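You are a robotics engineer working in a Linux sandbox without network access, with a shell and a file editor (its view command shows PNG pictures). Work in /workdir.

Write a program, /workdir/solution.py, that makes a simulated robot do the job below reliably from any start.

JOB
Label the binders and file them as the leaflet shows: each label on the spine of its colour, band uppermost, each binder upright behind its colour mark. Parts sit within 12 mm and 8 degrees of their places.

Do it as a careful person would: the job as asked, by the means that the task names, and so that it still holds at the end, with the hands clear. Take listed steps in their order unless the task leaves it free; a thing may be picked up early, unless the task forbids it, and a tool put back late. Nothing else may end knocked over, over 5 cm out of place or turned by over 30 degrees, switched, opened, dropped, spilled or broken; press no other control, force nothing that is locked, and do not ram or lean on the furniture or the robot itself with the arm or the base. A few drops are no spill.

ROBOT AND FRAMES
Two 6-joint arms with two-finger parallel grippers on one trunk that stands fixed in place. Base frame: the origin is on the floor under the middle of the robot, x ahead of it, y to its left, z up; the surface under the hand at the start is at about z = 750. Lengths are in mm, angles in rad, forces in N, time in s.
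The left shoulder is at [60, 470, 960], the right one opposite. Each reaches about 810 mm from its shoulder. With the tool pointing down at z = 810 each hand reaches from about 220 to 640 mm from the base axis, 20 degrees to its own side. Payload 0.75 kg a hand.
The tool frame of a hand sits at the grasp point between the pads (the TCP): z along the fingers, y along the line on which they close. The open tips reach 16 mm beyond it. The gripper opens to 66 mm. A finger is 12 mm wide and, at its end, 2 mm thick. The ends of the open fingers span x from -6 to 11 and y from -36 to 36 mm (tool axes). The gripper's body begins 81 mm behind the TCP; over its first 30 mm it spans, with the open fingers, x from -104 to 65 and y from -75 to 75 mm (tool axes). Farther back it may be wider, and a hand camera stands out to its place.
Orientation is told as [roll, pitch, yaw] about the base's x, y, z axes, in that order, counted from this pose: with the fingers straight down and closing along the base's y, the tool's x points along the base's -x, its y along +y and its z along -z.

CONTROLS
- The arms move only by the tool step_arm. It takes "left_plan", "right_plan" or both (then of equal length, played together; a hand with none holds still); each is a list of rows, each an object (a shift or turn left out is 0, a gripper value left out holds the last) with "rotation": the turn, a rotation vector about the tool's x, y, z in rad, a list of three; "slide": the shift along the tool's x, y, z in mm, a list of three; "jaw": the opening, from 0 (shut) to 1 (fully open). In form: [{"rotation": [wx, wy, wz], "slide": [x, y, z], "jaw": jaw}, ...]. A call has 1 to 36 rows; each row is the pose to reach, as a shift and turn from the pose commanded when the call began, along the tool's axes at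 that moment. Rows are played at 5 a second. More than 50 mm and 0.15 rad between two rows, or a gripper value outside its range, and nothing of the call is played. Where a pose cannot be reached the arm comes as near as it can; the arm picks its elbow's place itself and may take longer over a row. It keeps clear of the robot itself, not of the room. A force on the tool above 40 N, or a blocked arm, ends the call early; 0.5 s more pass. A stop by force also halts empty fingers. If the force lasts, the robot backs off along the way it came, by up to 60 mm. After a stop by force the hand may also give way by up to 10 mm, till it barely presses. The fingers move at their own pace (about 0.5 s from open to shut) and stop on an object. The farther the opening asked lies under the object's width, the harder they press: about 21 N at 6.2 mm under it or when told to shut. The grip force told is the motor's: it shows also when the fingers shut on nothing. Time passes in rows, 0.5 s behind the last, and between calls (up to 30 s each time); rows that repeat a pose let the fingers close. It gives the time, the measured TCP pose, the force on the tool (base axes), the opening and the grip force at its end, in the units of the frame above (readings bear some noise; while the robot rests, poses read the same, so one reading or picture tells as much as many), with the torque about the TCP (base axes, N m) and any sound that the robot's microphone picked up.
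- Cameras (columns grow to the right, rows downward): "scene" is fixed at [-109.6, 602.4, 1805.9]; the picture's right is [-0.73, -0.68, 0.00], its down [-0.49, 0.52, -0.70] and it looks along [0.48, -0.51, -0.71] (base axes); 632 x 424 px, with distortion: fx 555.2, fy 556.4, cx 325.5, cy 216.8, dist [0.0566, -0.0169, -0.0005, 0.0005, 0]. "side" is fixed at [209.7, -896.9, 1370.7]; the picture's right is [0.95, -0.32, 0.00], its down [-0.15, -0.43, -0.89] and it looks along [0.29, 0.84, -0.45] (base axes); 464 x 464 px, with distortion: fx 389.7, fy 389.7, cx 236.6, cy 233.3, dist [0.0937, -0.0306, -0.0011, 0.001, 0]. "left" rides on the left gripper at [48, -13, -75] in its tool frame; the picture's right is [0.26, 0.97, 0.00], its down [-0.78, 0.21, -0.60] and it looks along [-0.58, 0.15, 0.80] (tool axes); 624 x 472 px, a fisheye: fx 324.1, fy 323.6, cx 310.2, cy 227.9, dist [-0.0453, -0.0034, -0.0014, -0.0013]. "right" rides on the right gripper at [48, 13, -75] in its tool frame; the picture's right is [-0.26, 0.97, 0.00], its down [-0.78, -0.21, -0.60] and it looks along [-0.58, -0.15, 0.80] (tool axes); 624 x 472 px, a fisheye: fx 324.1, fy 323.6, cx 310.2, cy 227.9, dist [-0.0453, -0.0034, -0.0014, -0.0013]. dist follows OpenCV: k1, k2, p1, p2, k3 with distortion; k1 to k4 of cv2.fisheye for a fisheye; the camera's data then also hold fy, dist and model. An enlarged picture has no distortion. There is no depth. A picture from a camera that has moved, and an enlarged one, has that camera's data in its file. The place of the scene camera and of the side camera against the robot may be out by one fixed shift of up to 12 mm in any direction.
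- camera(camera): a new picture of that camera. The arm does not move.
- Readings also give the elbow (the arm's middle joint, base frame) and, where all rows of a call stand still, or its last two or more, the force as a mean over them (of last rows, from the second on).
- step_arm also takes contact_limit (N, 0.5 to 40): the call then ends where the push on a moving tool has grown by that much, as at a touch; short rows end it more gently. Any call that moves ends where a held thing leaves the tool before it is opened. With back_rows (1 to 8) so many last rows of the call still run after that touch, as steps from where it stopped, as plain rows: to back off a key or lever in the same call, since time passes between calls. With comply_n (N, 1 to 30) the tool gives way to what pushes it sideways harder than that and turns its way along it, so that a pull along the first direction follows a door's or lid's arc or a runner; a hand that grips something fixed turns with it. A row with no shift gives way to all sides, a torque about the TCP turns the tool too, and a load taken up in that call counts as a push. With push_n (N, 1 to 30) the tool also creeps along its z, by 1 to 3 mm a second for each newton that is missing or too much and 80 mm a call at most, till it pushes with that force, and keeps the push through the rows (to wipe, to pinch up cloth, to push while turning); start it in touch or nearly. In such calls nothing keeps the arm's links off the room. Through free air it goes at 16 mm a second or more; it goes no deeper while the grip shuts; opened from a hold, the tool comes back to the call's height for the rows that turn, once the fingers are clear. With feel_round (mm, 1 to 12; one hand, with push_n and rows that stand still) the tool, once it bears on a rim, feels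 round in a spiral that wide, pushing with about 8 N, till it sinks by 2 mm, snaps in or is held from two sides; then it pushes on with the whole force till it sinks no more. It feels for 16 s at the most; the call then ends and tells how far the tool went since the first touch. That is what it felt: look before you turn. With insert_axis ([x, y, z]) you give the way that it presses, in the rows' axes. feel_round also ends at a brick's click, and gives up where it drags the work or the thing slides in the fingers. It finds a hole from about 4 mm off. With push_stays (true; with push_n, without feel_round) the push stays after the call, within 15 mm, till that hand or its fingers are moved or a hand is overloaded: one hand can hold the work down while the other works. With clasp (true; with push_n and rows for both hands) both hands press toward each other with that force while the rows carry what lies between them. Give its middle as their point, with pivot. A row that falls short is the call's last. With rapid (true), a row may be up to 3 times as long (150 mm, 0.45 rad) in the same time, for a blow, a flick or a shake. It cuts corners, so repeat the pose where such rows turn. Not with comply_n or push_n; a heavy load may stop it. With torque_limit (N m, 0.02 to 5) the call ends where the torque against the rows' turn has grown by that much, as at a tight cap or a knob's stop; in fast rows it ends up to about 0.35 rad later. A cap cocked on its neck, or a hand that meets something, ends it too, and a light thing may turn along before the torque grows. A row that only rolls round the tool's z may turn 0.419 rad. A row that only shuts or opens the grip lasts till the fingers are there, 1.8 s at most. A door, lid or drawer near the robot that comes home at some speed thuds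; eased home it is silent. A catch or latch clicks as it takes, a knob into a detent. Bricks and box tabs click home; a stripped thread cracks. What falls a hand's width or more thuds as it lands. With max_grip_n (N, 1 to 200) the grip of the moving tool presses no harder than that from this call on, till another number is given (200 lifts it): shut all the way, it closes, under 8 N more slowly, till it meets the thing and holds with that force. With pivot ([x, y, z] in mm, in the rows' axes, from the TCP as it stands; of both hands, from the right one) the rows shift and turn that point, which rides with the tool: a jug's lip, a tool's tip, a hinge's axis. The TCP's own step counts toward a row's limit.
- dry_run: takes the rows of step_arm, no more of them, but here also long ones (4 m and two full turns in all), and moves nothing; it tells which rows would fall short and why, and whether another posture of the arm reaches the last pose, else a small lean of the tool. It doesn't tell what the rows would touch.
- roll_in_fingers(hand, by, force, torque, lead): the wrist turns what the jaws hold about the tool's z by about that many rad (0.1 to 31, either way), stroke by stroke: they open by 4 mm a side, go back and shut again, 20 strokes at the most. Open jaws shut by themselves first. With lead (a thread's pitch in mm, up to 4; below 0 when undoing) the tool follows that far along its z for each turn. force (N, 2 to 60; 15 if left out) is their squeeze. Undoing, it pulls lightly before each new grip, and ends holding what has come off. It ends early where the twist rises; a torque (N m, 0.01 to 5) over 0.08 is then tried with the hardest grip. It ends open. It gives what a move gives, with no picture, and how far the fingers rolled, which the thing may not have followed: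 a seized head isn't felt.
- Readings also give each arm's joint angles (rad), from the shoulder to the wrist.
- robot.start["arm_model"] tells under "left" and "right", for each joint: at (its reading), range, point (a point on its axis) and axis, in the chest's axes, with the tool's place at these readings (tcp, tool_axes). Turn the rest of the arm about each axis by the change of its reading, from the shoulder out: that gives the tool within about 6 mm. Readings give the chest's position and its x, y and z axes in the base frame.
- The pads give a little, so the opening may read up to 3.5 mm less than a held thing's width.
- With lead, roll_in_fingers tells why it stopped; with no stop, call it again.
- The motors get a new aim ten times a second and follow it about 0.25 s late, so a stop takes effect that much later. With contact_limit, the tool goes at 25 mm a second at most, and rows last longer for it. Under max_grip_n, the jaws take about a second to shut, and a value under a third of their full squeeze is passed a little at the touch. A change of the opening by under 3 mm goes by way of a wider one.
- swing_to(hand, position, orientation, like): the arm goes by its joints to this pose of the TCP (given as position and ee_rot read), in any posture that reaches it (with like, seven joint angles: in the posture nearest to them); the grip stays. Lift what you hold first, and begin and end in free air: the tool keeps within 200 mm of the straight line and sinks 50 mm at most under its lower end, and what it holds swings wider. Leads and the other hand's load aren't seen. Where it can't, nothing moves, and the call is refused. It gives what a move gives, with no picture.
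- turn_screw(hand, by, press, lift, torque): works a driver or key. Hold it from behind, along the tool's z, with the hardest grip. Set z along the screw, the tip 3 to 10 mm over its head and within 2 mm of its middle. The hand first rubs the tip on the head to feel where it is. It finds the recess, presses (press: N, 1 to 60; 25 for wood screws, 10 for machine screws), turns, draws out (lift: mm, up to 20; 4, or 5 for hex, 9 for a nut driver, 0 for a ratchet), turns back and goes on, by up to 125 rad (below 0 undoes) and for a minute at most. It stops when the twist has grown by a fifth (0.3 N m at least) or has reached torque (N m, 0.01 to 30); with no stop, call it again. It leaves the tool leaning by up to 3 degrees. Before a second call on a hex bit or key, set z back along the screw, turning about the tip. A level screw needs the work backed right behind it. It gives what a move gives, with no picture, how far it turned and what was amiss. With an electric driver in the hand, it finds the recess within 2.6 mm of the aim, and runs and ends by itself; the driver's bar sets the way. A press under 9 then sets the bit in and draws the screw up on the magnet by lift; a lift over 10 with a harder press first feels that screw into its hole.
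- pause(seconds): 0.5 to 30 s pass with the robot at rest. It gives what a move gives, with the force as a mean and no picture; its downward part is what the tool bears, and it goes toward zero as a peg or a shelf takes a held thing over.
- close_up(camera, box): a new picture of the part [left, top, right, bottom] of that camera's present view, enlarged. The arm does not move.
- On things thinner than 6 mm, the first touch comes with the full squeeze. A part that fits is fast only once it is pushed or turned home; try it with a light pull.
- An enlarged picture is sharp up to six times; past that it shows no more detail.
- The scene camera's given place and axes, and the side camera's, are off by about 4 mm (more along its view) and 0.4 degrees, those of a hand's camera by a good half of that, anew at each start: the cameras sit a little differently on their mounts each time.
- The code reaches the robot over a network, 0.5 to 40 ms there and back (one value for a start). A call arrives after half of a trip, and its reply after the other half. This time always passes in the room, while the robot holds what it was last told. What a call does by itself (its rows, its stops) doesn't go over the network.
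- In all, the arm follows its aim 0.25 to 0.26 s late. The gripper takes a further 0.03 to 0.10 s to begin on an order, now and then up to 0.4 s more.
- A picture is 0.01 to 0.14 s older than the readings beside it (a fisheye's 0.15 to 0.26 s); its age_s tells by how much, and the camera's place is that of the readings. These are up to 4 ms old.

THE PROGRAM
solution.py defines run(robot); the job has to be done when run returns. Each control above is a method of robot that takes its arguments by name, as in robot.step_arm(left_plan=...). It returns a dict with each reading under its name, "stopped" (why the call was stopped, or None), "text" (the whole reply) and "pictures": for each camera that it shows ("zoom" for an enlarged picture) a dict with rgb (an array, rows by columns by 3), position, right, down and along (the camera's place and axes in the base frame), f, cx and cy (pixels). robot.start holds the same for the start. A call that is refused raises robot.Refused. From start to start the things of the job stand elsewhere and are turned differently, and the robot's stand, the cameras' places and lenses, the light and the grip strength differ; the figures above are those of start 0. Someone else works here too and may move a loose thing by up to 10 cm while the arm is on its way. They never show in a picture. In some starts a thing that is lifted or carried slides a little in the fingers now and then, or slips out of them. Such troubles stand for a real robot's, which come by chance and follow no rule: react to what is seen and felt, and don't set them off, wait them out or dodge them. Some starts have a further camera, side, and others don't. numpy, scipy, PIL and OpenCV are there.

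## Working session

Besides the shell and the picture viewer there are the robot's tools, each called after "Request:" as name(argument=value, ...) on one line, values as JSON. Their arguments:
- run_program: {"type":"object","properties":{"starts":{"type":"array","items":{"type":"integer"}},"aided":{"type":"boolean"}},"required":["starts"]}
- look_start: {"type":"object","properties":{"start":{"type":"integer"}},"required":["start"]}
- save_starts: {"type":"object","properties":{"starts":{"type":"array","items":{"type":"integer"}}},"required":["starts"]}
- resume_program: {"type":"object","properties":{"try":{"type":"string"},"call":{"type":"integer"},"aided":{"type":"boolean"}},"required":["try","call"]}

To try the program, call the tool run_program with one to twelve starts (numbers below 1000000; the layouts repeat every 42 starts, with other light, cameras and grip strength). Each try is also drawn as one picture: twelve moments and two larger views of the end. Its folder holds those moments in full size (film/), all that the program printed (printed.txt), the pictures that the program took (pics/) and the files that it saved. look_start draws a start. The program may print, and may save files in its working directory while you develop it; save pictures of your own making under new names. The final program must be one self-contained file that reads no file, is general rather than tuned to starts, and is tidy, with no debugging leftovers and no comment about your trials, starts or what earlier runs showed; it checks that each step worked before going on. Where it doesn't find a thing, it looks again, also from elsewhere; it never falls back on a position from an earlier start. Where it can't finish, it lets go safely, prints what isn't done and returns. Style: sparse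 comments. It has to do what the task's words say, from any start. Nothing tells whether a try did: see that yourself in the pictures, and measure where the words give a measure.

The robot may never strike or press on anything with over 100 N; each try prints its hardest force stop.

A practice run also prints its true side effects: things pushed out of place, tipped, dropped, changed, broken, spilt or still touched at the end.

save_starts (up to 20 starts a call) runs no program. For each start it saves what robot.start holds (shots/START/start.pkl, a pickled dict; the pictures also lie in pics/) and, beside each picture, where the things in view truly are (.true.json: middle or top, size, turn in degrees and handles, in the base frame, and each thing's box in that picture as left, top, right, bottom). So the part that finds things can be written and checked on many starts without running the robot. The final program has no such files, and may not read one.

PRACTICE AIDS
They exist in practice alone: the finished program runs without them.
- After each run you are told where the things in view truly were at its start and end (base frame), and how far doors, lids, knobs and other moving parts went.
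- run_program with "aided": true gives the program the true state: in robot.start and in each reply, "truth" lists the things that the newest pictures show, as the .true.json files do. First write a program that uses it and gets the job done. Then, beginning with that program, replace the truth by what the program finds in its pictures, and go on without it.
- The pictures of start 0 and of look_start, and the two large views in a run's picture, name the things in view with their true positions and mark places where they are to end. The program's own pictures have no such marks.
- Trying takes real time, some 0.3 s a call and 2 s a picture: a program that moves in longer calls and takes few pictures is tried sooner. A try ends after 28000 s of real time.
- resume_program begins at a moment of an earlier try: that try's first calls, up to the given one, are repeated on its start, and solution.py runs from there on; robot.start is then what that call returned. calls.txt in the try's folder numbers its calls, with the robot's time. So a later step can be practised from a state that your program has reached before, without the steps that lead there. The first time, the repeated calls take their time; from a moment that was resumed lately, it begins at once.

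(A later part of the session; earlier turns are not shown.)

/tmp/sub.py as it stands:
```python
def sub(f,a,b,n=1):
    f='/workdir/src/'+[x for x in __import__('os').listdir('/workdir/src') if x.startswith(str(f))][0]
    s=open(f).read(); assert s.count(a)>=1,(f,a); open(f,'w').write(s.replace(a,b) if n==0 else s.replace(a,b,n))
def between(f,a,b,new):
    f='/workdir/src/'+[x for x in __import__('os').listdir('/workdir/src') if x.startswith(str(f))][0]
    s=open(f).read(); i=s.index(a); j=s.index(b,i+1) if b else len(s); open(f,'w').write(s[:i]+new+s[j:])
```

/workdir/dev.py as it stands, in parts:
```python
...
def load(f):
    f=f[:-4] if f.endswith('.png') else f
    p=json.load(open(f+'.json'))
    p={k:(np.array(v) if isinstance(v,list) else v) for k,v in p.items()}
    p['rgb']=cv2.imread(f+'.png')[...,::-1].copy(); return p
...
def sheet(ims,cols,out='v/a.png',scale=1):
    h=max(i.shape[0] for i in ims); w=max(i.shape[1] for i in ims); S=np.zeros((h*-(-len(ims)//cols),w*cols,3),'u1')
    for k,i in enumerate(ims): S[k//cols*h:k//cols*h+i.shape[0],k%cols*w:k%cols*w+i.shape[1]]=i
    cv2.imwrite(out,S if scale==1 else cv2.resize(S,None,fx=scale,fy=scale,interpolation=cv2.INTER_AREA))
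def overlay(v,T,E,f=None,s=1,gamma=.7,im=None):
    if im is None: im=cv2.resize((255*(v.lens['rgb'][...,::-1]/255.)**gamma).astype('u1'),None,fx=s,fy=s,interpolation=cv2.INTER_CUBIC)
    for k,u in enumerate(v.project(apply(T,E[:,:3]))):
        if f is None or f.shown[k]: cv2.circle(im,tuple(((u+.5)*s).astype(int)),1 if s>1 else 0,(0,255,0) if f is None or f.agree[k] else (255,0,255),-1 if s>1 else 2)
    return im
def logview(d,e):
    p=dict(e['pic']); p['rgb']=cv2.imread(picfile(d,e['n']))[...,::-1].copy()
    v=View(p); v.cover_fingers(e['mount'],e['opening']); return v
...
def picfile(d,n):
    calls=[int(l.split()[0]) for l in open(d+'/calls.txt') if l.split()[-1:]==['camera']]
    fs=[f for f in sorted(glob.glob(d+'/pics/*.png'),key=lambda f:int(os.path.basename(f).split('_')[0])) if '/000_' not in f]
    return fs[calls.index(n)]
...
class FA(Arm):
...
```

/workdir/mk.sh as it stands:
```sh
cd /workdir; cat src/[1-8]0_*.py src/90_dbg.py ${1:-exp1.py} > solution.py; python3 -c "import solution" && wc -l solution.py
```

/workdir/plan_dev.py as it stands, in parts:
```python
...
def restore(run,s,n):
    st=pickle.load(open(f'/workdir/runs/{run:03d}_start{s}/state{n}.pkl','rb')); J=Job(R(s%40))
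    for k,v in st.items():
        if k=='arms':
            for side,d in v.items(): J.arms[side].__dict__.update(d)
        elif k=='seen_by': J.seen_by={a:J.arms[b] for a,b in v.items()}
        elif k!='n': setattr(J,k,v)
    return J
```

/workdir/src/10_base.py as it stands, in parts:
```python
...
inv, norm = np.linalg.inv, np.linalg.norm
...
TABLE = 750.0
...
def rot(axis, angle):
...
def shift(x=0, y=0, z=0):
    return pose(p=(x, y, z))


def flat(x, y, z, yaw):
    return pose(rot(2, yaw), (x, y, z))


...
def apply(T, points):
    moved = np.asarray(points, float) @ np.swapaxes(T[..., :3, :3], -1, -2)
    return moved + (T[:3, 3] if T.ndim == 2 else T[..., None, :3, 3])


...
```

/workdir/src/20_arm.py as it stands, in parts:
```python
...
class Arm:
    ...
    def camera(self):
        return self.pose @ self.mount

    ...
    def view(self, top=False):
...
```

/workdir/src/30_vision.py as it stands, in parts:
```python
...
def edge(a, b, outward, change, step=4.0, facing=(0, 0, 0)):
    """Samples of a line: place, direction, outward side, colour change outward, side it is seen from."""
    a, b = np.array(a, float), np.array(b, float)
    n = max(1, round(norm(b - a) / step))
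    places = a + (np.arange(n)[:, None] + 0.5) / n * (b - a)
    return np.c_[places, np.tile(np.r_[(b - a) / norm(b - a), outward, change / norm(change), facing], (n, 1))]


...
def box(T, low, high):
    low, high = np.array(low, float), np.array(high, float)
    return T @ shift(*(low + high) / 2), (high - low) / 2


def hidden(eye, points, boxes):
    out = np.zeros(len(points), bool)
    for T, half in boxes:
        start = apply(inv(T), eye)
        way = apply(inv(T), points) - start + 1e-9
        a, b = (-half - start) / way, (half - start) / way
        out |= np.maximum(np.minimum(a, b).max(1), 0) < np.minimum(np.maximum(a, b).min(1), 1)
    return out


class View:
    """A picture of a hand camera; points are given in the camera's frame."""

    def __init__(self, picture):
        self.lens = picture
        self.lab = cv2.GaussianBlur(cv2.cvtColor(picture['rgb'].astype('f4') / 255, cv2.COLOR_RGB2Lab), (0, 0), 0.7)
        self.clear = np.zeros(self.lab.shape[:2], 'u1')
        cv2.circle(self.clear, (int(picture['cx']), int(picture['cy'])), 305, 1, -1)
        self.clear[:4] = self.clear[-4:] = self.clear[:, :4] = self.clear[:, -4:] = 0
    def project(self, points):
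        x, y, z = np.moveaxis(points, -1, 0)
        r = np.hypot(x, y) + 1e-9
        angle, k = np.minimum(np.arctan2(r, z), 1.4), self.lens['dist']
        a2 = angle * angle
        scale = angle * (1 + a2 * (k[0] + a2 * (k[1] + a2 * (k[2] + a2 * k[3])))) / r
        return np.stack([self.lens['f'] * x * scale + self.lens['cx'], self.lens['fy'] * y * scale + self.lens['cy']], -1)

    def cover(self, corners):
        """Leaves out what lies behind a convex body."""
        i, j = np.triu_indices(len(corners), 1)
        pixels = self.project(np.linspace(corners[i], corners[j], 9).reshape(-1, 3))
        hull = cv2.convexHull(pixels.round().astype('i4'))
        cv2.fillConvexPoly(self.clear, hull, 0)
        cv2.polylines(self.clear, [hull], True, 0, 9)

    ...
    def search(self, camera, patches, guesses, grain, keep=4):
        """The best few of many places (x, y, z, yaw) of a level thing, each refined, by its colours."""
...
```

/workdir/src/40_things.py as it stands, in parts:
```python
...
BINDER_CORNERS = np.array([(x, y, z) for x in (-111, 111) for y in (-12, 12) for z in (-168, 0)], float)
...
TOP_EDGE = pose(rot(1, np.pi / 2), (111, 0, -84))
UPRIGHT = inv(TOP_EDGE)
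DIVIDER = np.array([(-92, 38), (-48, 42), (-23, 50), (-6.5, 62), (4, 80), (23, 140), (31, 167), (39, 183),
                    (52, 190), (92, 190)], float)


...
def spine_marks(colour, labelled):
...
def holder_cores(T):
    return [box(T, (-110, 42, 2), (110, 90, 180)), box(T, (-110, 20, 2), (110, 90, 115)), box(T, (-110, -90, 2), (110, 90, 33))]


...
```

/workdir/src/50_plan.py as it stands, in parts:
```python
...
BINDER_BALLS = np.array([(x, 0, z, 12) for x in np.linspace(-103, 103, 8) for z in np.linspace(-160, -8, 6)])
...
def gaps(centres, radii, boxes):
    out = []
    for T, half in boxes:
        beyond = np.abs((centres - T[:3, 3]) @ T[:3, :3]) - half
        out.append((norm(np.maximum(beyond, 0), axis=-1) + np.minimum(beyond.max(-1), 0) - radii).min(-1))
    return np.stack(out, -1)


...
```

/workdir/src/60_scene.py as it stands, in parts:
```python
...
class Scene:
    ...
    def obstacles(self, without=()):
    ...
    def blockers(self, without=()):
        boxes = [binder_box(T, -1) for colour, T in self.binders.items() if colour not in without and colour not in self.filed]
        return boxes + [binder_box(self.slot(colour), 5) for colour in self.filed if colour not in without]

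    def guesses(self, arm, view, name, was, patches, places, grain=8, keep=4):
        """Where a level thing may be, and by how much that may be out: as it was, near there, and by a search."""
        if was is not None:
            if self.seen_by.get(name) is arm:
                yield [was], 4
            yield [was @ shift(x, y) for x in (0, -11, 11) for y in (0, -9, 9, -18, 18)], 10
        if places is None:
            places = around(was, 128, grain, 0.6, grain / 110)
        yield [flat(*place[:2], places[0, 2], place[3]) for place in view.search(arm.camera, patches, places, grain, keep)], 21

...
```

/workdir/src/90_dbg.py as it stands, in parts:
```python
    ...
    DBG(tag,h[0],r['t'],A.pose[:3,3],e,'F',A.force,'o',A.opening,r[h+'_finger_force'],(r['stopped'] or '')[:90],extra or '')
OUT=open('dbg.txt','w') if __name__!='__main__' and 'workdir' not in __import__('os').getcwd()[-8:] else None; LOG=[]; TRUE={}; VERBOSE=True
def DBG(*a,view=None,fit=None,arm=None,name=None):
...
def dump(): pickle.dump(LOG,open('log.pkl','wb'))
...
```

Request:
run_program(starts=[6,14,27,28,11,29,33], aided=true)

```text
start 6: the program ran to its end; ended at 19 s after 18 calls; force stops 0; side effects: none; picture: runs/030_start6/film.png
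truly, at the start (base frame, mm): binder holder middle [590.0, -308.0, 845.0], turned 128.0 degrees; red binder middle [464.0, 322.0, 842.0], turned -85.0 degrees; red spine label middle [543.0, 53.0, 810.0], turned -121.0 degrees; blue binder middle [451.0, 453.0, 842.0], turned -85.0 degrees; blue spine label middle [488.0, -40.0, 810.0], turned -121.0 degrees; yellow binder middle [472.0, 234.0, 842.0], turned -85.0 degrees; yellow spine label middle [561.0, 84.0, 810.0], turned -121.0 degrees; green binder middle [456.0, 409.0, 842.0], turned -85.0 degrees; green spine label middle [470.0, -71.0, 810.0], turned -121.0 degrees; purple binder middle [468.0, 278.0, 842.0], turned -85.0 degrees; purple spine label middle [525.0, 22.0, 810.0], turned -121.0 degrees; orange binder middle [460.0, 366.0, 842.0], turned -85.0 degrees; orange spine label middle [506.0, -9.0, 810.0], turned -121.0 degrees; label block middle [537.0, -6.0, 780.0], turned -121.0 degrees; leaflet middle [709.0, 62.0, 889.0], turned -89.0 degrees; slotted sorter middle [462.0, 344.0, 775.0], turned -85.0 degrees
truly, at the end (base frame, mm): binder holder middle [590.0, -308.0, 845.0], turned 128.0 degrees; red binder middle [464.0, 322.0, 842.0], turned -85.0 degrees; red spine label middle [543.0, 53.0, 810.0], turned -121.0 degrees; blue binder middle [451.0, 453.0, 842.0], turned -85.0 degrees; blue spine label middle [488.0, -40.0, 810.0], turned -121.0 degrees; yellow binder middle [472.0, 234.0, 842.0], turned -85.0 degrees; yellow spine label middle [561.0, 84.0, 810.0], turned -121.0 degrees; green binder middle [456.0, 409.0, 842.0], turned -85.0 degrees; green spine label middle [470.0, -71.0, 810.0], turned -121.0 degrees; purple binder middle [468.0, 278.0, 842.0], turned -85.0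 degrees; purple spine label middle [525.0, 22.0, 810.0], turned -121.0 degrees; orange binder middle [460.0, 366.0, 842.0], turned -85.0 degrees; orange spine label middle [506.0, -9.0, 810.0], turned -121.0 degrees; slotted sorter middle [462.0, 344.0, 775.0], turned -85.0 degrees; label block middle [537.0, -6.0, 780.0], turned -121.0 degrees
FAILED Trouble('the label block is not to be seen') ['work', 'survey', 'find_block']

start 14: the program ran to its end; ended at 78 s after 60 calls; force stops 0; side effects: lb binder orange is still touched; picture: runs/030_start14/film.png
truly, at the start (base frame, mm): binder holder middle [523.0, -378.0, 845.0], turned -24.0 degrees; red binder middle [461.0, 332.0, 842.0], turned -82.0 degrees; red spine label middle [528.0, 51.0, 810.0], turned -75.0 degrees; blue binder middle [444.0, 463.0, 842.0], turned -82.0 degrees; blue spine label middle [556.0, -54.0, 810.0], turned -75.0 degrees; yellow binder middle [473.0, 245.0, 842.0], turned -82.0 degrees; yellow spine label middle [519.0, 85.0, 810.0], turned -75.0 degrees; green binder middle [450.0, 419.0, 842.0], turned -82.0 degrees; green spine label middle [566.0, -89.0, 810.0], turned -75.0 degrees; purple binder middle [467.0, 288.0, 842.0], turned -82.0 degrees; purple spine label middle [538.0, 16.0, 810.0], turned -75.0 degrees; orange binder middle [455.0, 376.0, 842.0], turned -82.0 degrees; orange spine label middle [547.0, -19.0, 810.0], turned -75.0 degrees; slotted sorter middle [458.0, 354.0, 775.0], turned -82.0 degrees; label block middle [567.0, 5.0, 780.0], turned -75.0 degrees; leaflet middle [709.0, 39.0, 889.0], turned -88.0 degrees
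truly, at the end (base frame, mm): binder holder middle [523.0, -378.0, 845.0], turned -24.0 degrees; red binder middle [461.0, 332.0, 842.0], turned -82.0 degrees; red spine label middle [528.0, 51.0, 810.0], turned -75.0 degrees; blue binder middle [444.0, 463.0, 842.0], turned -82.0 degrees; blue spine label middle [556.0, -54.0, 810.0], turned -75.0 degrees; yellow binder middle [473.0, 245.0, 842.0], turned -82.0 degrees; yellow spine label middle [519.0, 85.0, 810.0], turned -75.0 degrees; green binder middle [450.0, 419.0, 842.0], turned -82.0 degrees; green spine label middle [566.0, -89.0, 810.0], turned -75.0 degrees; purple binder middle [467.0, 288.0, 842.0], turned -82.0 degrees; purple spine label middle [538.0, 16.0, 810.0], turned -75.0 degrees; orange binder middle [307.0, 79.0, 802.0], turned 134.0 degrees; orange spine label middle [547.0, -19.0, 810.0], turned -75.0 degrees
! 49 the orange binder slipped out of the fingers bring>set_down>go>follow>send>check_hold
call 51

start 27: the program ran to its end; ended at 199 s after 149 calls; force stops 0; side effects: lb binder orange is still touched; picture: runs/030_start27/film.png
truly, at the start (base frame, mm): binder holder middle [494.0, -303.0, 845.0], turned -68.0 degrees; red binder middle [491.0, 279.0, 842.0], turned -71.0 degrees; red spine label middle [405.0, 43.0, 810.0], turned -91.0 degrees; blue binder middle [448.0, 404.0, 842.0], turned -71.0 degrees; blue spine label middle [404.0, -65.0, 810.0], turned -91.0 degrees; yellow binder middle [519.0, 196.0, 842.0], turned -71.0 degrees; yellow spine label middle [406.0, 79.0, 810.0], turned -91.0 degrees; green binder middle [462.0, 362.0, 842.0], turned -71.0 degrees; green spine label middle [403.0, -101.0, 810.0], turned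 -91.0 degrees; purple binder middle [505.0, 237.0, 842.0], turned -71.0 degrees; purple spine label middle [405.0, 7.0, 810.0], turned -91.0 degrees; orange binder middle [476.0, 320.0, 842.0], turned -71.0 degrees; orange spine label middle [404.0, -29.0, 810.0], turned -91.0 degrees; label block middle [430.0, -12.0, 780.0], turned -91.0 degrees; slotted sorter middle [483.0, 300.0, 775.0], turned -71.0 degrees; leaflet middle [700.0, 36.0, 889.0], turned -89.0 degrees
truly, at the end (base frame, mm): binder holder middle [494.0, -303.0, 845.0], turned -68.0 degrees; red binder middle [491.0, 279.0, 842.0], turned -71.0 degrees; red spine label middle [405.0, 43.0, 810.0], turned -91.0 degrees; blue binder middle [448.0, 404.0, 842.0], turned -71.0 degrees; blue spine label middle [404.0, -65.0, 810.0], turned -91.0 degrees; yellow binder middle [519.0, 196.0, 842.0], turned -71.0 degrees; yellow spine label middle [406.0, 79.0, 810.0], turned -91.0 degrees; green binder middle [462.0, 362.0, 842.0], turned -71.0 degrees; green spine label middle [403.0, -101.0, 810.0], turned -91.0 degrees; purple binder middle [505.0, 237.0, 842.0], turned -71.0 degrees; purple spine label middle [405.0, 7.0, 810.0], turned -91.0 degrees; orange binder middle [245.0, -475.0, 803.0], turned -1.0 degrees; orange spine label middle [317.0, -515.0, 760.0], turned 0.0 degrees
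! 138 the orange binder slipped out of the fingers file>look_past_binder>go>follow>send>check_hold
call 140

start 28: the program ran to its end; ended at 186 s after 134 calls; force stops 0; side effects: none; picture: runs/030_start28/film.png
truly, at the start (base frame, mm): binder holder middle [471.0, -312.0, 845.0], turned -1.0 degrees; red binder middle [486.0, 367.0, 842.0], turned -89.0 degrees; red spine label middle [388.0, 89.0, 810.0], turned -61.0 degrees; blue binder middle [483.0, 499.0, 842.0], turned -89.0 degrees; blue spine label middle [440.0, -6.0, 810.0], turned -61.0 degrees; yellow binder middle [488.0, 279.0, 842.0], turned -89.0 degrees; yellow spine label middle [371.0, 120.0, 810.0], turned -61.0 degrees; green binder middle [484.0, 455.0, 842.0], turned -89.0 degrees; green spine label middle [457.0, -38.0, 810.0], turned -61.0 degrees; purple binder middle [487.0, 323.0, 842.0], turned -89.0 degrees; purple spine label middle [405.0, 57.0, 810.0], turned -61.0 degrees; orange binder middle [485.0, 411.0, 842.0], turned -89.0 degrees; orange spine label middle [423.0, 25.0, 810.0], turned -61.0 degrees; label block middle [436.0, 53.0, 780.0], turned -61.0 degrees; slotted sorter middle [485.0, 389.0, 775.0], turned -89.0 degrees; leaflet middle [702.0, 57.0, 889.0], turned -90.0 degrees
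truly, at the end (base frame, mm): binder holder middle [476.0, -367.0, 845.0], turned -14.0 degrees; red binder middle [486.0, 367.0, 842.0], turned -89.0 degrees; red spine label middle [388.0, 89.0, 810.0], turned -61.0 degrees; blue binder middle [483.0, 499.0, 842.0], turned -89.0 degrees; blue spine label middle [440.0, -6.0, 810.0], turned -61.0 degrees; yellow binder middle [488.0, 279.0, 842.0], turned -89.0 degrees; yellow spine label middle [371.0, 120.0, 810.0], turned -61.0 degrees; green binder middle [484.0, 455.0, 842.0], turned -89.0 degrees; green spine label middle [457.0, -38.0, 810.0], turned -61.0 degrees; purple binder middle [487.0, 323.0, 842.0], turned -89.0 degrees; purple spine label middle [405.0, 57.0, 810.0], turned -61.0 degrees; orange binder middle [377.0, -813.0, 761.0], turned 144.0 degrees; orange spine label middle [442.0, -879.0, 762.0], turned 69.0 degrees; slotted sorter middle [485.0, 389.0, 775.0], turned -89.0 degrees
! 123 the orange binder slipped out of the fingers file>look_past_binder>go>follow>send>check_hold
call 125

start 11: the program ran to its end; ended at 182 s after 141 calls; force stops 0; side effects: none; picture: runs/030_start11/film.png
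truly, at the start (base frame, mm): binder holder middle [592.0, -436.0, 845.0], turned 87.0 degrees; red binder middle [521.0, 241.0, 842.0], turned -90.0 degrees; red spine label middle [536.0, -17.0, 810.0], turned -126.0 degrees; blue binder middle [522.0, 373.0, 842.0], turned -90.0 degrees; blue spine label middle [472.0, -104.0, 810.0], turned -126.0 degrees; yellow binder middle [521.0, 153.0, 842.0], turned -90.0 degrees; yellow spine label middle [558.0, 12.0, 810.0], turned -126.0 degrees; green binder middle [522.0, 329.0, 842.0], turned -90.0 degrees; green spine label middle [451.0, -133.0, 810.0], turned -126.0 degrees; purple binder middle [521.0, 197.0, 842.0], turned -90.0 degrees; purple spine label middle [515.0, -46.0, 810.0], turned -126.0 degrees; orange binder middle [522.0, 285.0, 842.0], turned -90.0 degrees; orange spine label middle [493.0, -75.0, 810.0], turned -126.0 degrees; slotted sorter middle [522.0, 263.0, 775.0], turned -90.0 degrees; label block middle [525.0, -76.0, 780.0], turned -126.0 degrees; leaflet middle [705.0, -27.0, 889.0], turned -92.0 degrees
truly, at the end (base frame, mm): binder holder middle [588.0, -439.0, 845.0], turned 87.0 degrees; red binder middle [521.0, 241.0, 842.0], turned -90.0 degrees; red spine label middle [536.0, -17.0, 810.0], turned -126.0 degrees; blue binder middle [522.0, 373.0, 842.0], turned -90.0 degrees; blue spine label middle [472.0, -104.0, 810.0], turned -126.0 degrees; yellow binder middle [521.0, 153.0, 842.0], turned -90.0 degrees; yellow spine label middle [558.0, 12.0, 810.0], turned -126.0 degrees; green binder middle [522.0, 329.0, 842.0], turned -90.0 degrees; green spine label middle [451.0, -133.0, 810.0], turned -126.0 degrees; purple binder middle [521.0, 197.0, 842.0], turned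 -90.0 degrees; purple spine label middle [515.0, -46.0, 810.0], turned -126.0 degrees; orange binder middle [608.0, -348.0, 885.0], turned 88.0 degrees; orange spine label middle [680.0, -350.0, 940.0], turned 88.0 degrees; slotted sorter middle [522.0, 263.0, 775.0], turned -90.0 degrees
! 128 the orange binder slipped out of the fingers file>home_in>go>follow>send>check_hold
! 129 the right arm does not reach there er>slide
! 141 the orange binder is not to be seen find_binder

start 29: the program ran to its end; ended at 113 s after 80 calls; force stops 0; side effects: none; picture: runs/030_start29/film.png
truly, at the start (base frame, mm): binder holder middle [527.0, -385.0, 845.0], turned -49.0 degrees; red binder middle [465.0, 201.0, 842.0], turned -113.0 degrees; red spine label middle [503.0, -30.0, 810.0], turned -109.0 degrees; blue binder middle [517.0, 322.0, 842.0], turned -113.0 degrees; blue spine label middle [468.0, -133.0, 810.0], turned -109.0 degrees; yellow binder middle [431.0, 120.0, 842.0], turned -113.0 degrees; yellow spine label middle [515.0, 4.0, 810.0], turned -109.0 degrees; green binder middle [500.0, 282.0, 842.0], turned -113.0 degrees; green spine label middle [456.0, -167.0, 810.0], turned -109.0 degrees; purple binder middle [448.0, 160.0, 842.0], turned -113.0 degrees; purple spine label middle [491.0, -64.0, 810.0], turned -109.0 degrees; orange binder middle [482.0, 241.0, 842.0], turned -113.0 degrees; orange spine label middle [480.0, -99.0, 810.0], turned -109.0 degrees; slotted sorter middle [474.0, 221.0, 775.0], turned -113.0 degrees; label block middle [510.0, -90.0, 780.0], turned -109.0 degrees
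truly, at the end (base frame, mm): binder holder middle [527.0, -385.0, 845.0], turned -49.0 degrees; red binder middle [465.0, 201.0, 842.0], turned -113.0 degrees; red spine label middle [503.0, -30.0, 810.0], turned -109.0 degrees; blue binder middle [517.0, 322.0, 842.0], turned -113.0 degrees; blue spine label middle [468.0, -133.0, 810.0], turned -109.0 degrees; yellow binder middle [431.0, 120.0, 842.0], turned -113.0 degrees; yellow spine label middle [515.0, 4.0, 810.0], turned -109.0 degrees; green binder middle [500.0, 282.0, 842.0], turned -113.0 degrees; green spine label middle [456.0, -167.0, 810.0], turned -109.0 degrees; purple binder middle [448.0, 160.0, 842.0], turned -113.0 degrees; purple spine label middle [491.0, -64.0, 810.0], turned -109.0 degrees; orange binder middle [276.0, -64.0, 834.0], turned -168.0 degrees; orange spine label middle [370.0, -87.0, 750.0], turned -142.0 degrees
! 69 the orange label slipped out of the fingers lay_label>home_in>go>follow>send>check_hold
call 71

start 33: the program ran to its end; ended at 80 s after 59 calls; force stops 0; side effects: none; picture: runs/030_start33/film.png
truly, at the start (base frame, mm): binder holder middle [602.0, -410.0, 845.0], turned -121.0 degrees; red binder middle [487.0, 256.0, 842.0], turned -101.0 degrees; red spine label middle [503.0, 42.0, 810.0], turned -126.0 degrees; blue binder middle [513.0, 386.0, 842.0], turned -101.0 degrees; blue spine label middle [439.0, -46.0, 810.0], turned -126.0 degrees; yellow binder middle [470.0, 170.0, 842.0], turned -101.0 degrees; yellow spine label middle [524.0, 71.0, 810.0], turned -126.0 degrees; green binder middle [504.0, 343.0, 842.0], turned -101.0 degrees; green spine label middle [418.0, -75.0, 810.0], turned -126.0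 degrees; purple binder middle [478.0, 213.0, 842.0], turned -101.0 degrees; purple spine label middle [482.0, 13.0, 810.0], turned -126.0 degrees; orange binder middle [496.0, 299.0, 842.0], turned -101.0 degrees; orange spine label middle [461.0, -17.0, 810.0], turned -126.0 degrees; label block middle [492.0, -17.0, 780.0], turned -126.0 degrees; leaflet middle [689.0, -43.0, 889.0], turned -87.0 degrees; slotted sorter middle [491.0, 278.0, 775.0], turned -101.0 degrees
truly, at the end (base frame, mm): binder holder middle [602.0, -410.0, 845.0], turned -121.0 degrees; red binder middle [291.0, 73.0, 761.0], turned 108.0 degrees; red spine label middle [503.0, 42.0, 810.0], turned -126.0 degrees; blue binder middle [513.0, 386.0, 842.0], turned -101.0 degrees; blue spine label middle [439.0, -46.0, 810.0], turned -126.0 degrees; yellow binder middle [472.0, 170.0, 842.0], turned -102.0 degrees; yellow spine label middle [524.0, 71.0, 810.0], turned -126.0 degrees; green binder middle [504.0, 343.0, 842.0], turned -101.0 degrees; green spine label middle [418.0, -75.0, 810.0], turned -126.0 degrees; purple binder middle [478.0, 213.0, 842.0], turned -101.0 degrees; purple spine label middle [482.0, 13.0, 810.0], turned -126.0 degrees; orange binder middle [496.0, 299.0, 842.0], turned -101.0 degrees; orange spine label middle [461.0, -17.0, 810.0], turned -126.0 degrees
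! 48 the red binder slipped out of the fingers bring>set_down>go>follow>send>check_hold
call 50
```

```bash
cd /workdir; cat runs/030_start6/dbg.txt | head -12 | cut -c1-200; echo; grep -A14 "^filing" runs/030_start28/dbg.txt | cut -c1-200; grep -B3 -A3 "^drag" runs/030_start28/dbg.txt | head; cat > /tmp/a.py <<'EOF'
exec(open('/workdir/plan_dev.py').read())
ims=[]
for s in (14,27,28,29,33):
    d=f'runs/030_start{s}'; L=pickle.load(open(d+'/log.pkl','rb'))
    ims+=[cv2.imread(picfile(d,e['n'])) for e in L if e['tag'][0]=='around']
sheet(ims,3,scale=.62)
EOF
python3 /tmp/a.py
```

```text
mount left [ 0.9 -0.9 -1.2] 0.7 
mount right [-0.1  0.8 -1. ] 0.73 
Traceback (most recent call last):
  File "solution.py", line 1779, in run
    try: S.work()
         ~~~~~~^^
  File "solution.py", line 1683, in work
    self.survey()
    ~~~~~~~~~~~^^
  File "solution.py", line 1412, in survey
    self.find_block()
    ~~~~~~~~~~~~~~~^^

filing 1.0 -3.700000000000003 0.0 [(-98, 92), (-80, 48)] 
upright orange 4 114 0.95 0 [ 371.5 -150.6]  #115
  home 3.8 0.6 
at binder r 160.8 [ 372.4 -148.9  964. ] e [-1.  -1.5  0.7] 0.1 F [-2.2 -2.8  1.2] o 40.0 0.1   
  look past 530 273 273 [0. 0. 0.] [0. 0. 0. 0. 0. 0.] 
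DROPPED 123 
!!!!! the orange binder slipped out of the fingers step>file>look_past_binder>go>follow>send>check_hold call 123 
   at l 76.7 [ 332.6  431.6 1169.4]  F [ 4.6 -1.5  4.2] o 44.6 0.1   
   at r 171.3 [ 526.2 -479.7 1087.4]  F [0.7 0.5 3.2] o 0.0 20.2 the held thing left the tool  
LIFTED 125 
around orange  #128
around orange  #131
around orange  #134
   true ('orange binder', [377.0, -813.0, 761.0], 144.0, 90) ('orange spine label', [442.0, -879.0, 762.0], 69.0, 90) 
```

View /workdir/v/a.png

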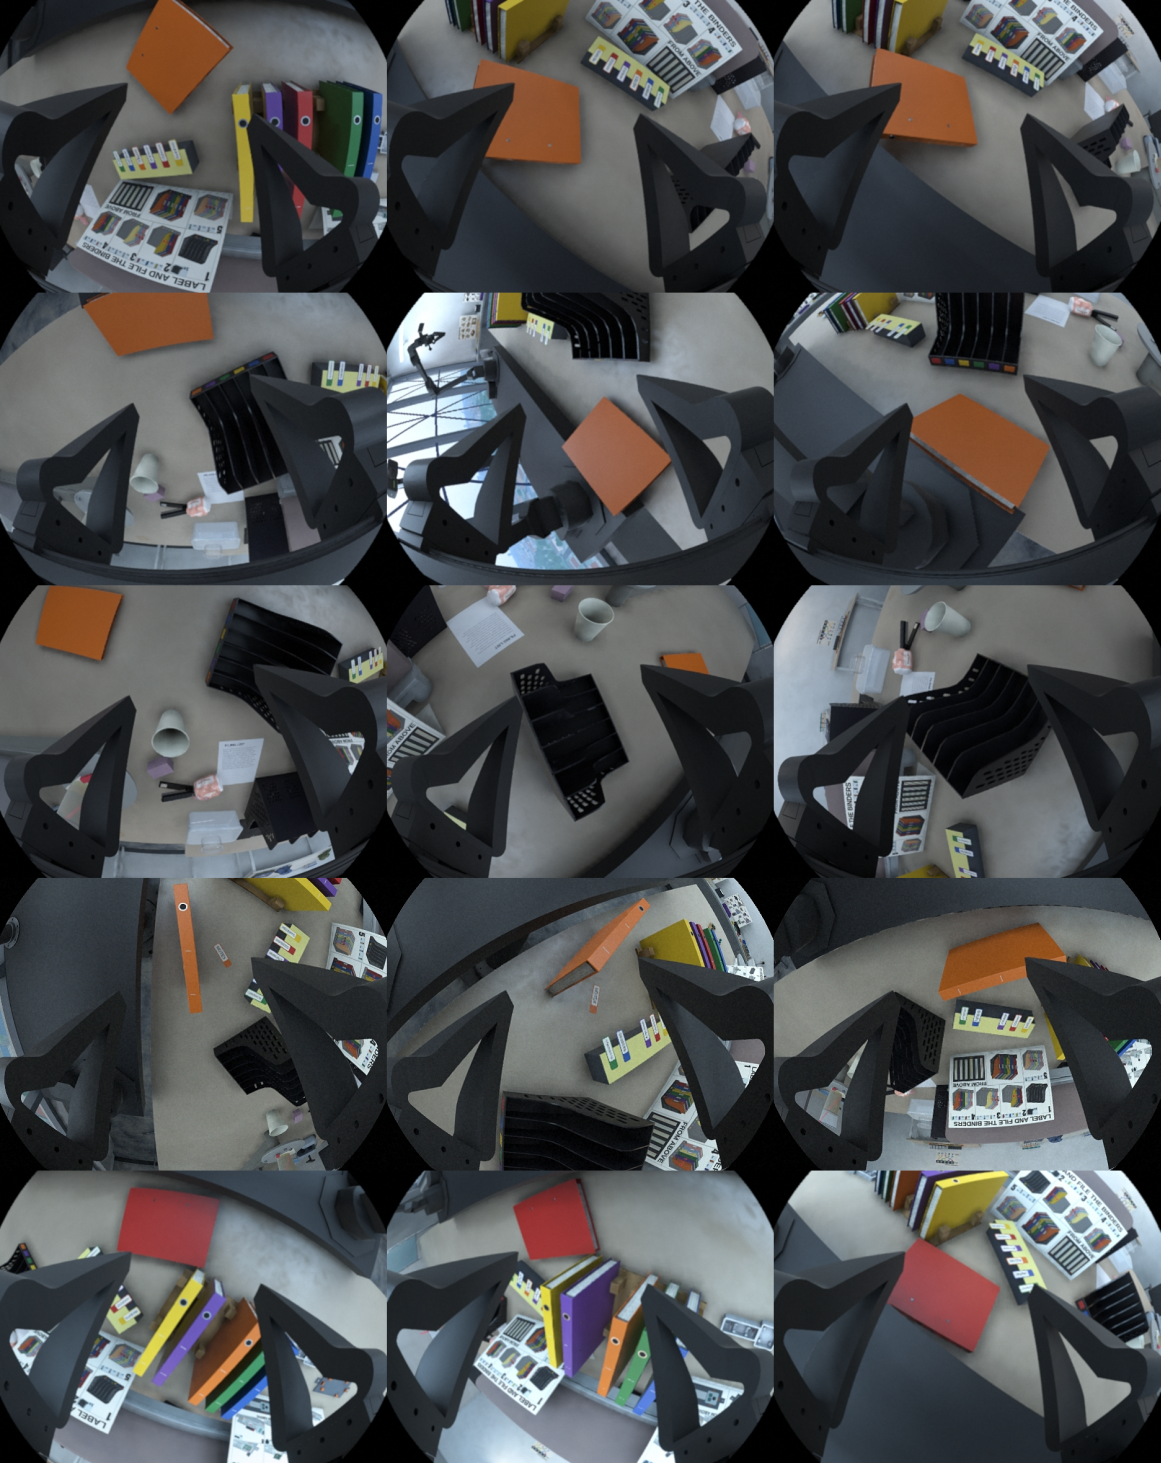

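```bash
cd /workdir; python3 - <<'EOF'
exec(open('/tmp/sub.py').read())
sub(60,"""        yield [flat(*place[:2], places[0, 2], place[3]) for place in view.search(arm.camera, patches, places, grain, keep)], 21""",
"""        eye, found = arm.camera[:3, 3], view.search(arm.camera, patches, places, grain, keep)
        yield [flat(*eye + (place[:3] - eye) * (places[0, 2] - eye[2]) / (place[2] - eye[2]), place[3]) for place in found], 21""")
sub(30,'''    def cover(self, corners):''','''    def rays(self, pixels):
        angles = np.linspace(0, 1.4, 200)
        radii = (self.project(np.c_[np.sin(angles), 0 * angles, np.cos(angles)])[:, 0] - self.lens['cx']) / self.lens['f']
        off = (pixels - (self.lens['cx'], self.lens['cy'])) / (self.lens['f'], self.lens['fy']) + 1e-9
        angle = np.interp(norm(off, axis=1), radii, angles)
        return np.c_[off * (np.sin(angle) / norm(off, axis=1))[:, None], np.cos(angle)]

    def cover(self, corners):''')
between(30,"def hidden(","class View",'''def pierce(start, way, half):
    """Where rays enter a box about the origin (infinite where they miss it), and along which axis."""
    near, far = (-np.copysign(half, way) - start) / way, (np.copysign(half, way) - start) / way
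    depth = near.max(-1)
    return np.where(np.maximum(depth, 0) < far.min(-1), depth, np.inf), near.argmax(-1)


def free_depth(eye, ways, boxes):
    depths = [pierce(apply(inv(T), eye), ways @ T[:3, :3] + 1e-9, half)[0] for T, half in boxes]
    return np.min(depths + [np.full(len(ways), np.inf)], 0)


def hidden(eye, points, boxes):
    return free_depth(eye, points - eye, boxes) < 1


''')
EOF
cat > src/45_search.py <<'EOF'
# ---------------------------------------------------- search in any position

class Silhouette:
    """Rays of one picture in and round the patches of a binder's colour; signs tell how well each has that colour."""

    def __init__(self, view, camera, colour, blockers, alike=()):
        likeness = cv2.GaussianBlur(view.likeness(colour), (0, 0), 2)
        patches = cv2.morphologyEx((likeness * view.clear > 0.5).astype('u1'), cv2.MORPH_OPEN, np.ones((9, 9)))
        near = (cv2.distanceTransform(1 - patches, cv2.DIST_L2, 3) < 45) & (view.clear > 0)
        rows, columns = np.nonzero(near)
        picks = np.random.default_rng(0).permutation(len(rows))[:700]
        rows, columns = rows[picks], columns[picks]
        self.eye, self.ways = camera[:3, 3], view.rays(np.c_[columns, rows]) @ camera[:3, :3].T
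        self.depths = free_depth(self.eye, self.ways, blockers)
        self.signs = (2 * likeness[rows, columns] - 1) * np.isinf(free_depth(self.eye, self.ways, alike))
        self.seeds = self.ways[(patches[rows, columns] > 0) & (self.signs > 0) & (self.ways[:, 2] < -0.3)]
        self.weight = near.sum() / max(1, len(rows)) / view.lens['f'] ** 2

    def score(self, middles):
        """The area in which binders with these middles would show their colour and do, less that in which they don't."""
        R = middles[:, :3, :3].astype('f4')
        start = ((self.eye - middles[:, None, :3, 3]) @ R).astype('f4')
        ways = self.ways.astype('f4') @ R + np.float32(1e-9)
        depth, axis = pierce(start, ways, np.float32([111, 11, 84]))
        coloured = (depth < self.depths) & ((axis == 1) | ((axis == 2) & (ways[..., 2] < 0)))
        return self.weight * (coloured @ self.signs)


def half_height(R):
    return np.abs(R[..., 2, :3]) @ (111, 11, 84)


def search_binder(sights, boxes, keep=8):
    """Likely poses of a binder, however it lies, best first."""
    random, n = np.random.default_rng(0), 5000
    sights = [sight for sight in sights if len(sight.seeds) > 15]
    if not sights:
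        return []

    def score(T):
        raised = np.minimum(T[:, 2, 3] - half_height(T) - TABLE, 30)
        sunk = np.maximum(-6 - gaps(apply(T @ inv(MIDDLE), BINDER_BALLS[:, :3]), 8, boxes).min(1), 0)
        shown = sum(np.concatenate([sight.score(part) for part in np.array_split(T, len(T) // 500 + 1)]) for sight in sights)
        return shown - np.abs(shown) * (raised / 600 + sunk / 60)

    tilt = np.choose(random.integers(0, 5, n), [0, np.pi / 2, -np.pi / 2, *random.uniform(-np.pi / 2, np.pi / 2, (2, n))])
    spin = random.integers(0, 4, n) * np.pi / 2 + random.normal(size=n) * 0.5 * (random.random(n) < 0.25)
    T = np.tile(np.eye(4), (n, 1, 1))
    T[:, :3, :3] = rot(2, random.uniform(-np.pi, np.pi, n)) @ rot(0, tilt) @ rot(1, spin)
    heights = TABLE + half_height(T) + random.uniform(0, 220, n) * (random.random(n) < 0.3)
    for k, sight in enumerate(sights):
        part = slice(k, n, len(sights))
        ways = sight.seeds[random.integers(0, len(sight.seeds), (len(T[part]), 2))].sum(1)
        T[part, :3, 3] = sight.eye + ways * ((heights[part] - sight.eye[2]) / ways[:, 2])[:, None]
    scores = score(T)
    for spread, count in zip(0.72 ** np.arange(11), (60, 40, 30, 20, 20, 14, 14, keep, keep, keep, keep)):
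        T = T[np.argsort(-scores)[:count]]
        if count == 20:
            T = np.array([T[k] @ S for k in range(5) for S in HALF_TURNS] + list(T[5:]))
        tries = np.repeat(T[:, None], 40, 1)
        noise = random.normal(size=(len(T), 39, 6)) * (random.random((len(T), 39, 6)) < 0.6) * spread
        tries[:, 1:, :3, :3] = Rotation.from_rotvec(0.25 * noise[..., :3].reshape(-1, 3)).as_matrix().reshape(-1, 39, 3, 3) @ T[:, None, :3, :3]
        tries[:, 1:, :3, 3] += 30 * noise[..., 3:]
        tries[..., 2, 3] = np.maximum(tries[..., 2, 3], TABLE + half_height(tries))
        scores = score(tries.reshape(-1, 4, 4)).reshape(len(T), -1)
        T, scores = tries[np.arange(len(T)), scores.argmax(1)], scores.max(1)
    DBG('   search', *np.sort(-scores * 1000).round())
    return list(T[np.argsort(-scores)] @ inv(MIDDLE))


EOF
python3 - <<'EOF'
exec(open('/tmp/sub.py').read())
sub(40,"UPRIGHT = inv(TOP_EDGE)\n","""UPRIGHT = inv(TOP_EDGE)
MIDDLE = shift(z=-84)
HALF_TURNS = [np.diag([*signs, 1.0]) for signs in ((1, 1, 1), (-1, -1, 1), (1, -1, -1), (-1, 1, -1))]
""")
EOF
sed -i 's/\[1-8\]0_/[1-8][05]_/' mk.sh; sed -i "s/\[1-9\]0_/[1-9][05]_/" dev.py
cat > /tmp/f.py <<'EOF'
exec(open('/workdir/plan_dev.py').read())
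def DBG(*a,**k): print(*a)
def dropped(run,s):
    d=f'runs/{run:03d}_start{s}'; st=pickle.load(open(d+'/dropped.pkl','rb')); pickle.dump(st,open(d+'/state0.pkl','wb')); J=restore(run,s,0)
    L=[e for e in pickle.load(open(d+'/log.pkl','rb')) if e['tag'][0]=='around']
    return J,[(FA(e),logview(d,e)) for e in L],L[0]['tag'][1],L[-1]['true']
if __name__=='__main__':
  ims=[]
  for s in (14,27,28,33):
    J,V,c,tr=dropped(30,s); S=[]
    for A,v in V[:2]:
        t=time.time(); S.append(Silhouette(v,A.camera,c,J.blockers()+holder_cores(J.holder),[box(J.block,(-60,-120,-3),(36,120,3))]))
        F=search_binder(S,J.obstacles()[1:]); T=F[0]
        print(s,apply(T,(0,0,-84)),T[2,:3],tr[c+' binder']['centre'],f'{time.time()-t:.1f}s',apply(T,(39,0,0)),tr[c+' spine label']['centre'])
        E=np.vstack([edge(a,b,X,X,3) for a in BINDER_CORNERS for b in BINDER_CORNERS if (a!=b).sum()==1 and tuple(a)<tuple(b)]+[spine_marks(c,False)])
        ims.append(overlay(v,inv(A.camera)@T,E))
  sheet(ims,4,scale=.6)
EOF
python3 /tmp/f.py
```

```text
   search -150.0 -150.0 -150.0 -150.0 -150.0 -150.0 -150.0 -150.0
14 [306.4   77.64 801.27] [-0.37 -0.93  0.  ] [307.0, 79.0, 802.0] 2.3s [392.26 109.45 787.37] [547.0, -19.0, 810.0]
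   search -330.0 -330.0 -329.0 -329.0 -329.0 -329.0 -329.0 -329.0
14 [305.26  75.86 801.52] [-0.37 -0.93  0.01] [307.0, 79.0, 802.0] 3.3s [391.79 105.82 787.66] [547.0, -19.0, 810.0]
   search -144.0 -144.0 -144.0 -143.0 -143.0 -143.0 -143.0 -143.0
27 [ 236.6  -479.3   805.34] [-0.03 -0.87 -0.5 ] [245.0, -475.0, 803.0] 2.1s [ 308.38 -518.63  762.02] [317.0, -515.0, 760.0]
   search -279.0 -279.0 -279.0 -279.0 -279.0 -279.0 -278.0 -278.0
27 [ 237.53 -478.63  802.33] [ 0.01 -0.86 -0.5 ] [245.0, -475.0, 803.0] 3.4s [ 308.85 -520.17  760.34] [317.0, -515.0, 760.0]
   search -105.0 -105.0 -105.0 -105.0 -105.0 -104.0 -104.0 -104.0
28 [ 320.42 -716.14  910.64] [-0.02 -1.   -0.09] [377.0, -813.0, 761.0] 2.3s [ 257.07 -783.14  901.94] [442.0, -879.0, 762.0]
   search -99.0 -99.0 -99.0 -98.0 -98.0 -98.0 -97.0 -97.0
28 [ 311.28 -685.18  970.78] [-0.09 -0.91 -0.39] [377.0, -813.0, 761.0] 3.5s [ 264.3  -756.05  934.07] [442.0, -879.0, 762.0]
   search -130.0 -130.0 -130.0 -130.0 -130.0 -130.0 -130.0 -129.0
33 [290.02  70.56 763.42] [-0.   -1.   -0.02] [291.0, 73.0, 761.0] 2.5s [378.94  44.78 761.31] [503.0, 42.0, 810.0]
   search -230.0 -230.0 -230.0 -230.0 -230.0 -230.0 -230.0 -230.0
33 [289.22  71.26 761.86] [ 0.   -1.   -0.01] [291.0, 73.0, 761.0] 3.5s [378.36  46.13 761.57] [503.0, 42.0, 810.0]
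```

View /workdir/v/a.png

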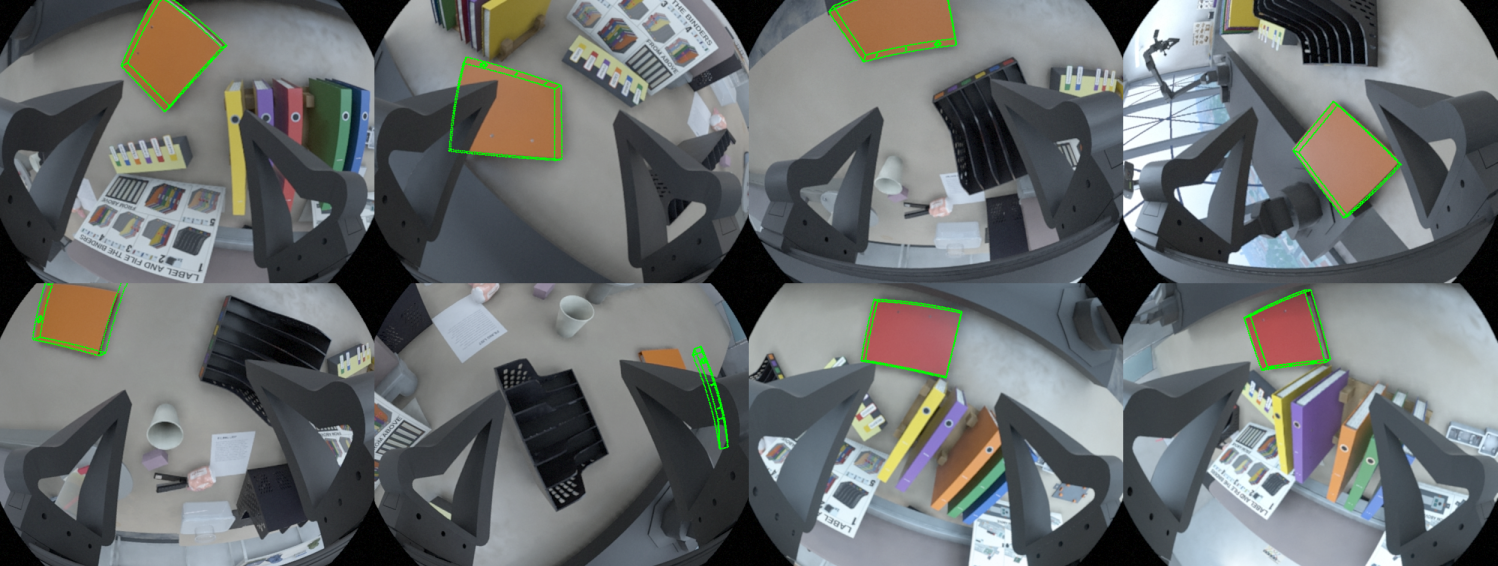

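```bash
cd /workdir; ls; wc -l src/*; cat mk.sh; cat exp1.py; cat /tmp/sub.py
```

```text
dev.py
exp1.py
exp_drop.py
fit_err.py
fit_finger.py
fit_servo.py
last.sh
mk.sh
montage.py
pics
plan_dev.py
runs
shots
solution.py
src
src_v25
src_v26
start0
survey.py
t_kin.py
t_plan.py
t_vis.py
v
   161 src/10_base.py
   231 src/20_arm.py
   203 src/30_vision.py
   157 src/40_things.py
    70 src/45_search.py
   229 src/50_plan.py
   311 src/60_scene.py
   127 src/70_job.py
   300 src/80_steps.py
    50 src/90_dbg.py
   121 src/kin0.py
    73 src/vis0.py
  2033 total
cd /workdir; cat src/[1-8][05]_*.py src/90_dbg.py ${1:-exp1.py} > solution.py; python3 -c "import solution" && wc -l solution.py
def run(robot):
    S=Job(Spy(robot))
    try:
        S.work(); print('filed',len(S.filed))
    except Exception as e:
        import traceback; DBG(traceback.format_exc()); print('FAILED',repr(e),[f.name for f in traceback.extract_tb(e.__traceback__)][1:])
        robot.pause(seconds=2)
    finally: dump()
def sub(f,a,b,n=1):
    f='/workdir/src/'+[x for x in __import__('os').listdir('/workdir/src') if x.startswith(str(f))][0]
    s=open(f).read(); assert s.count(a)>=1,(f,a); open(f,'w').write(s.replace(a,b) if n==0 else s.replace(a,b,n))
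def between(f,a,b,new):
    f='/workdir/src/'+[x for x in __import__('os').listdir('/workdir/src') if x.startswith(str(f))][0]
    s=open(f).read(); i=s.index(a); j=s.index(b,i+1) if b else len(s); open(f,'w').write(s[:i]+new+s[j:])
```

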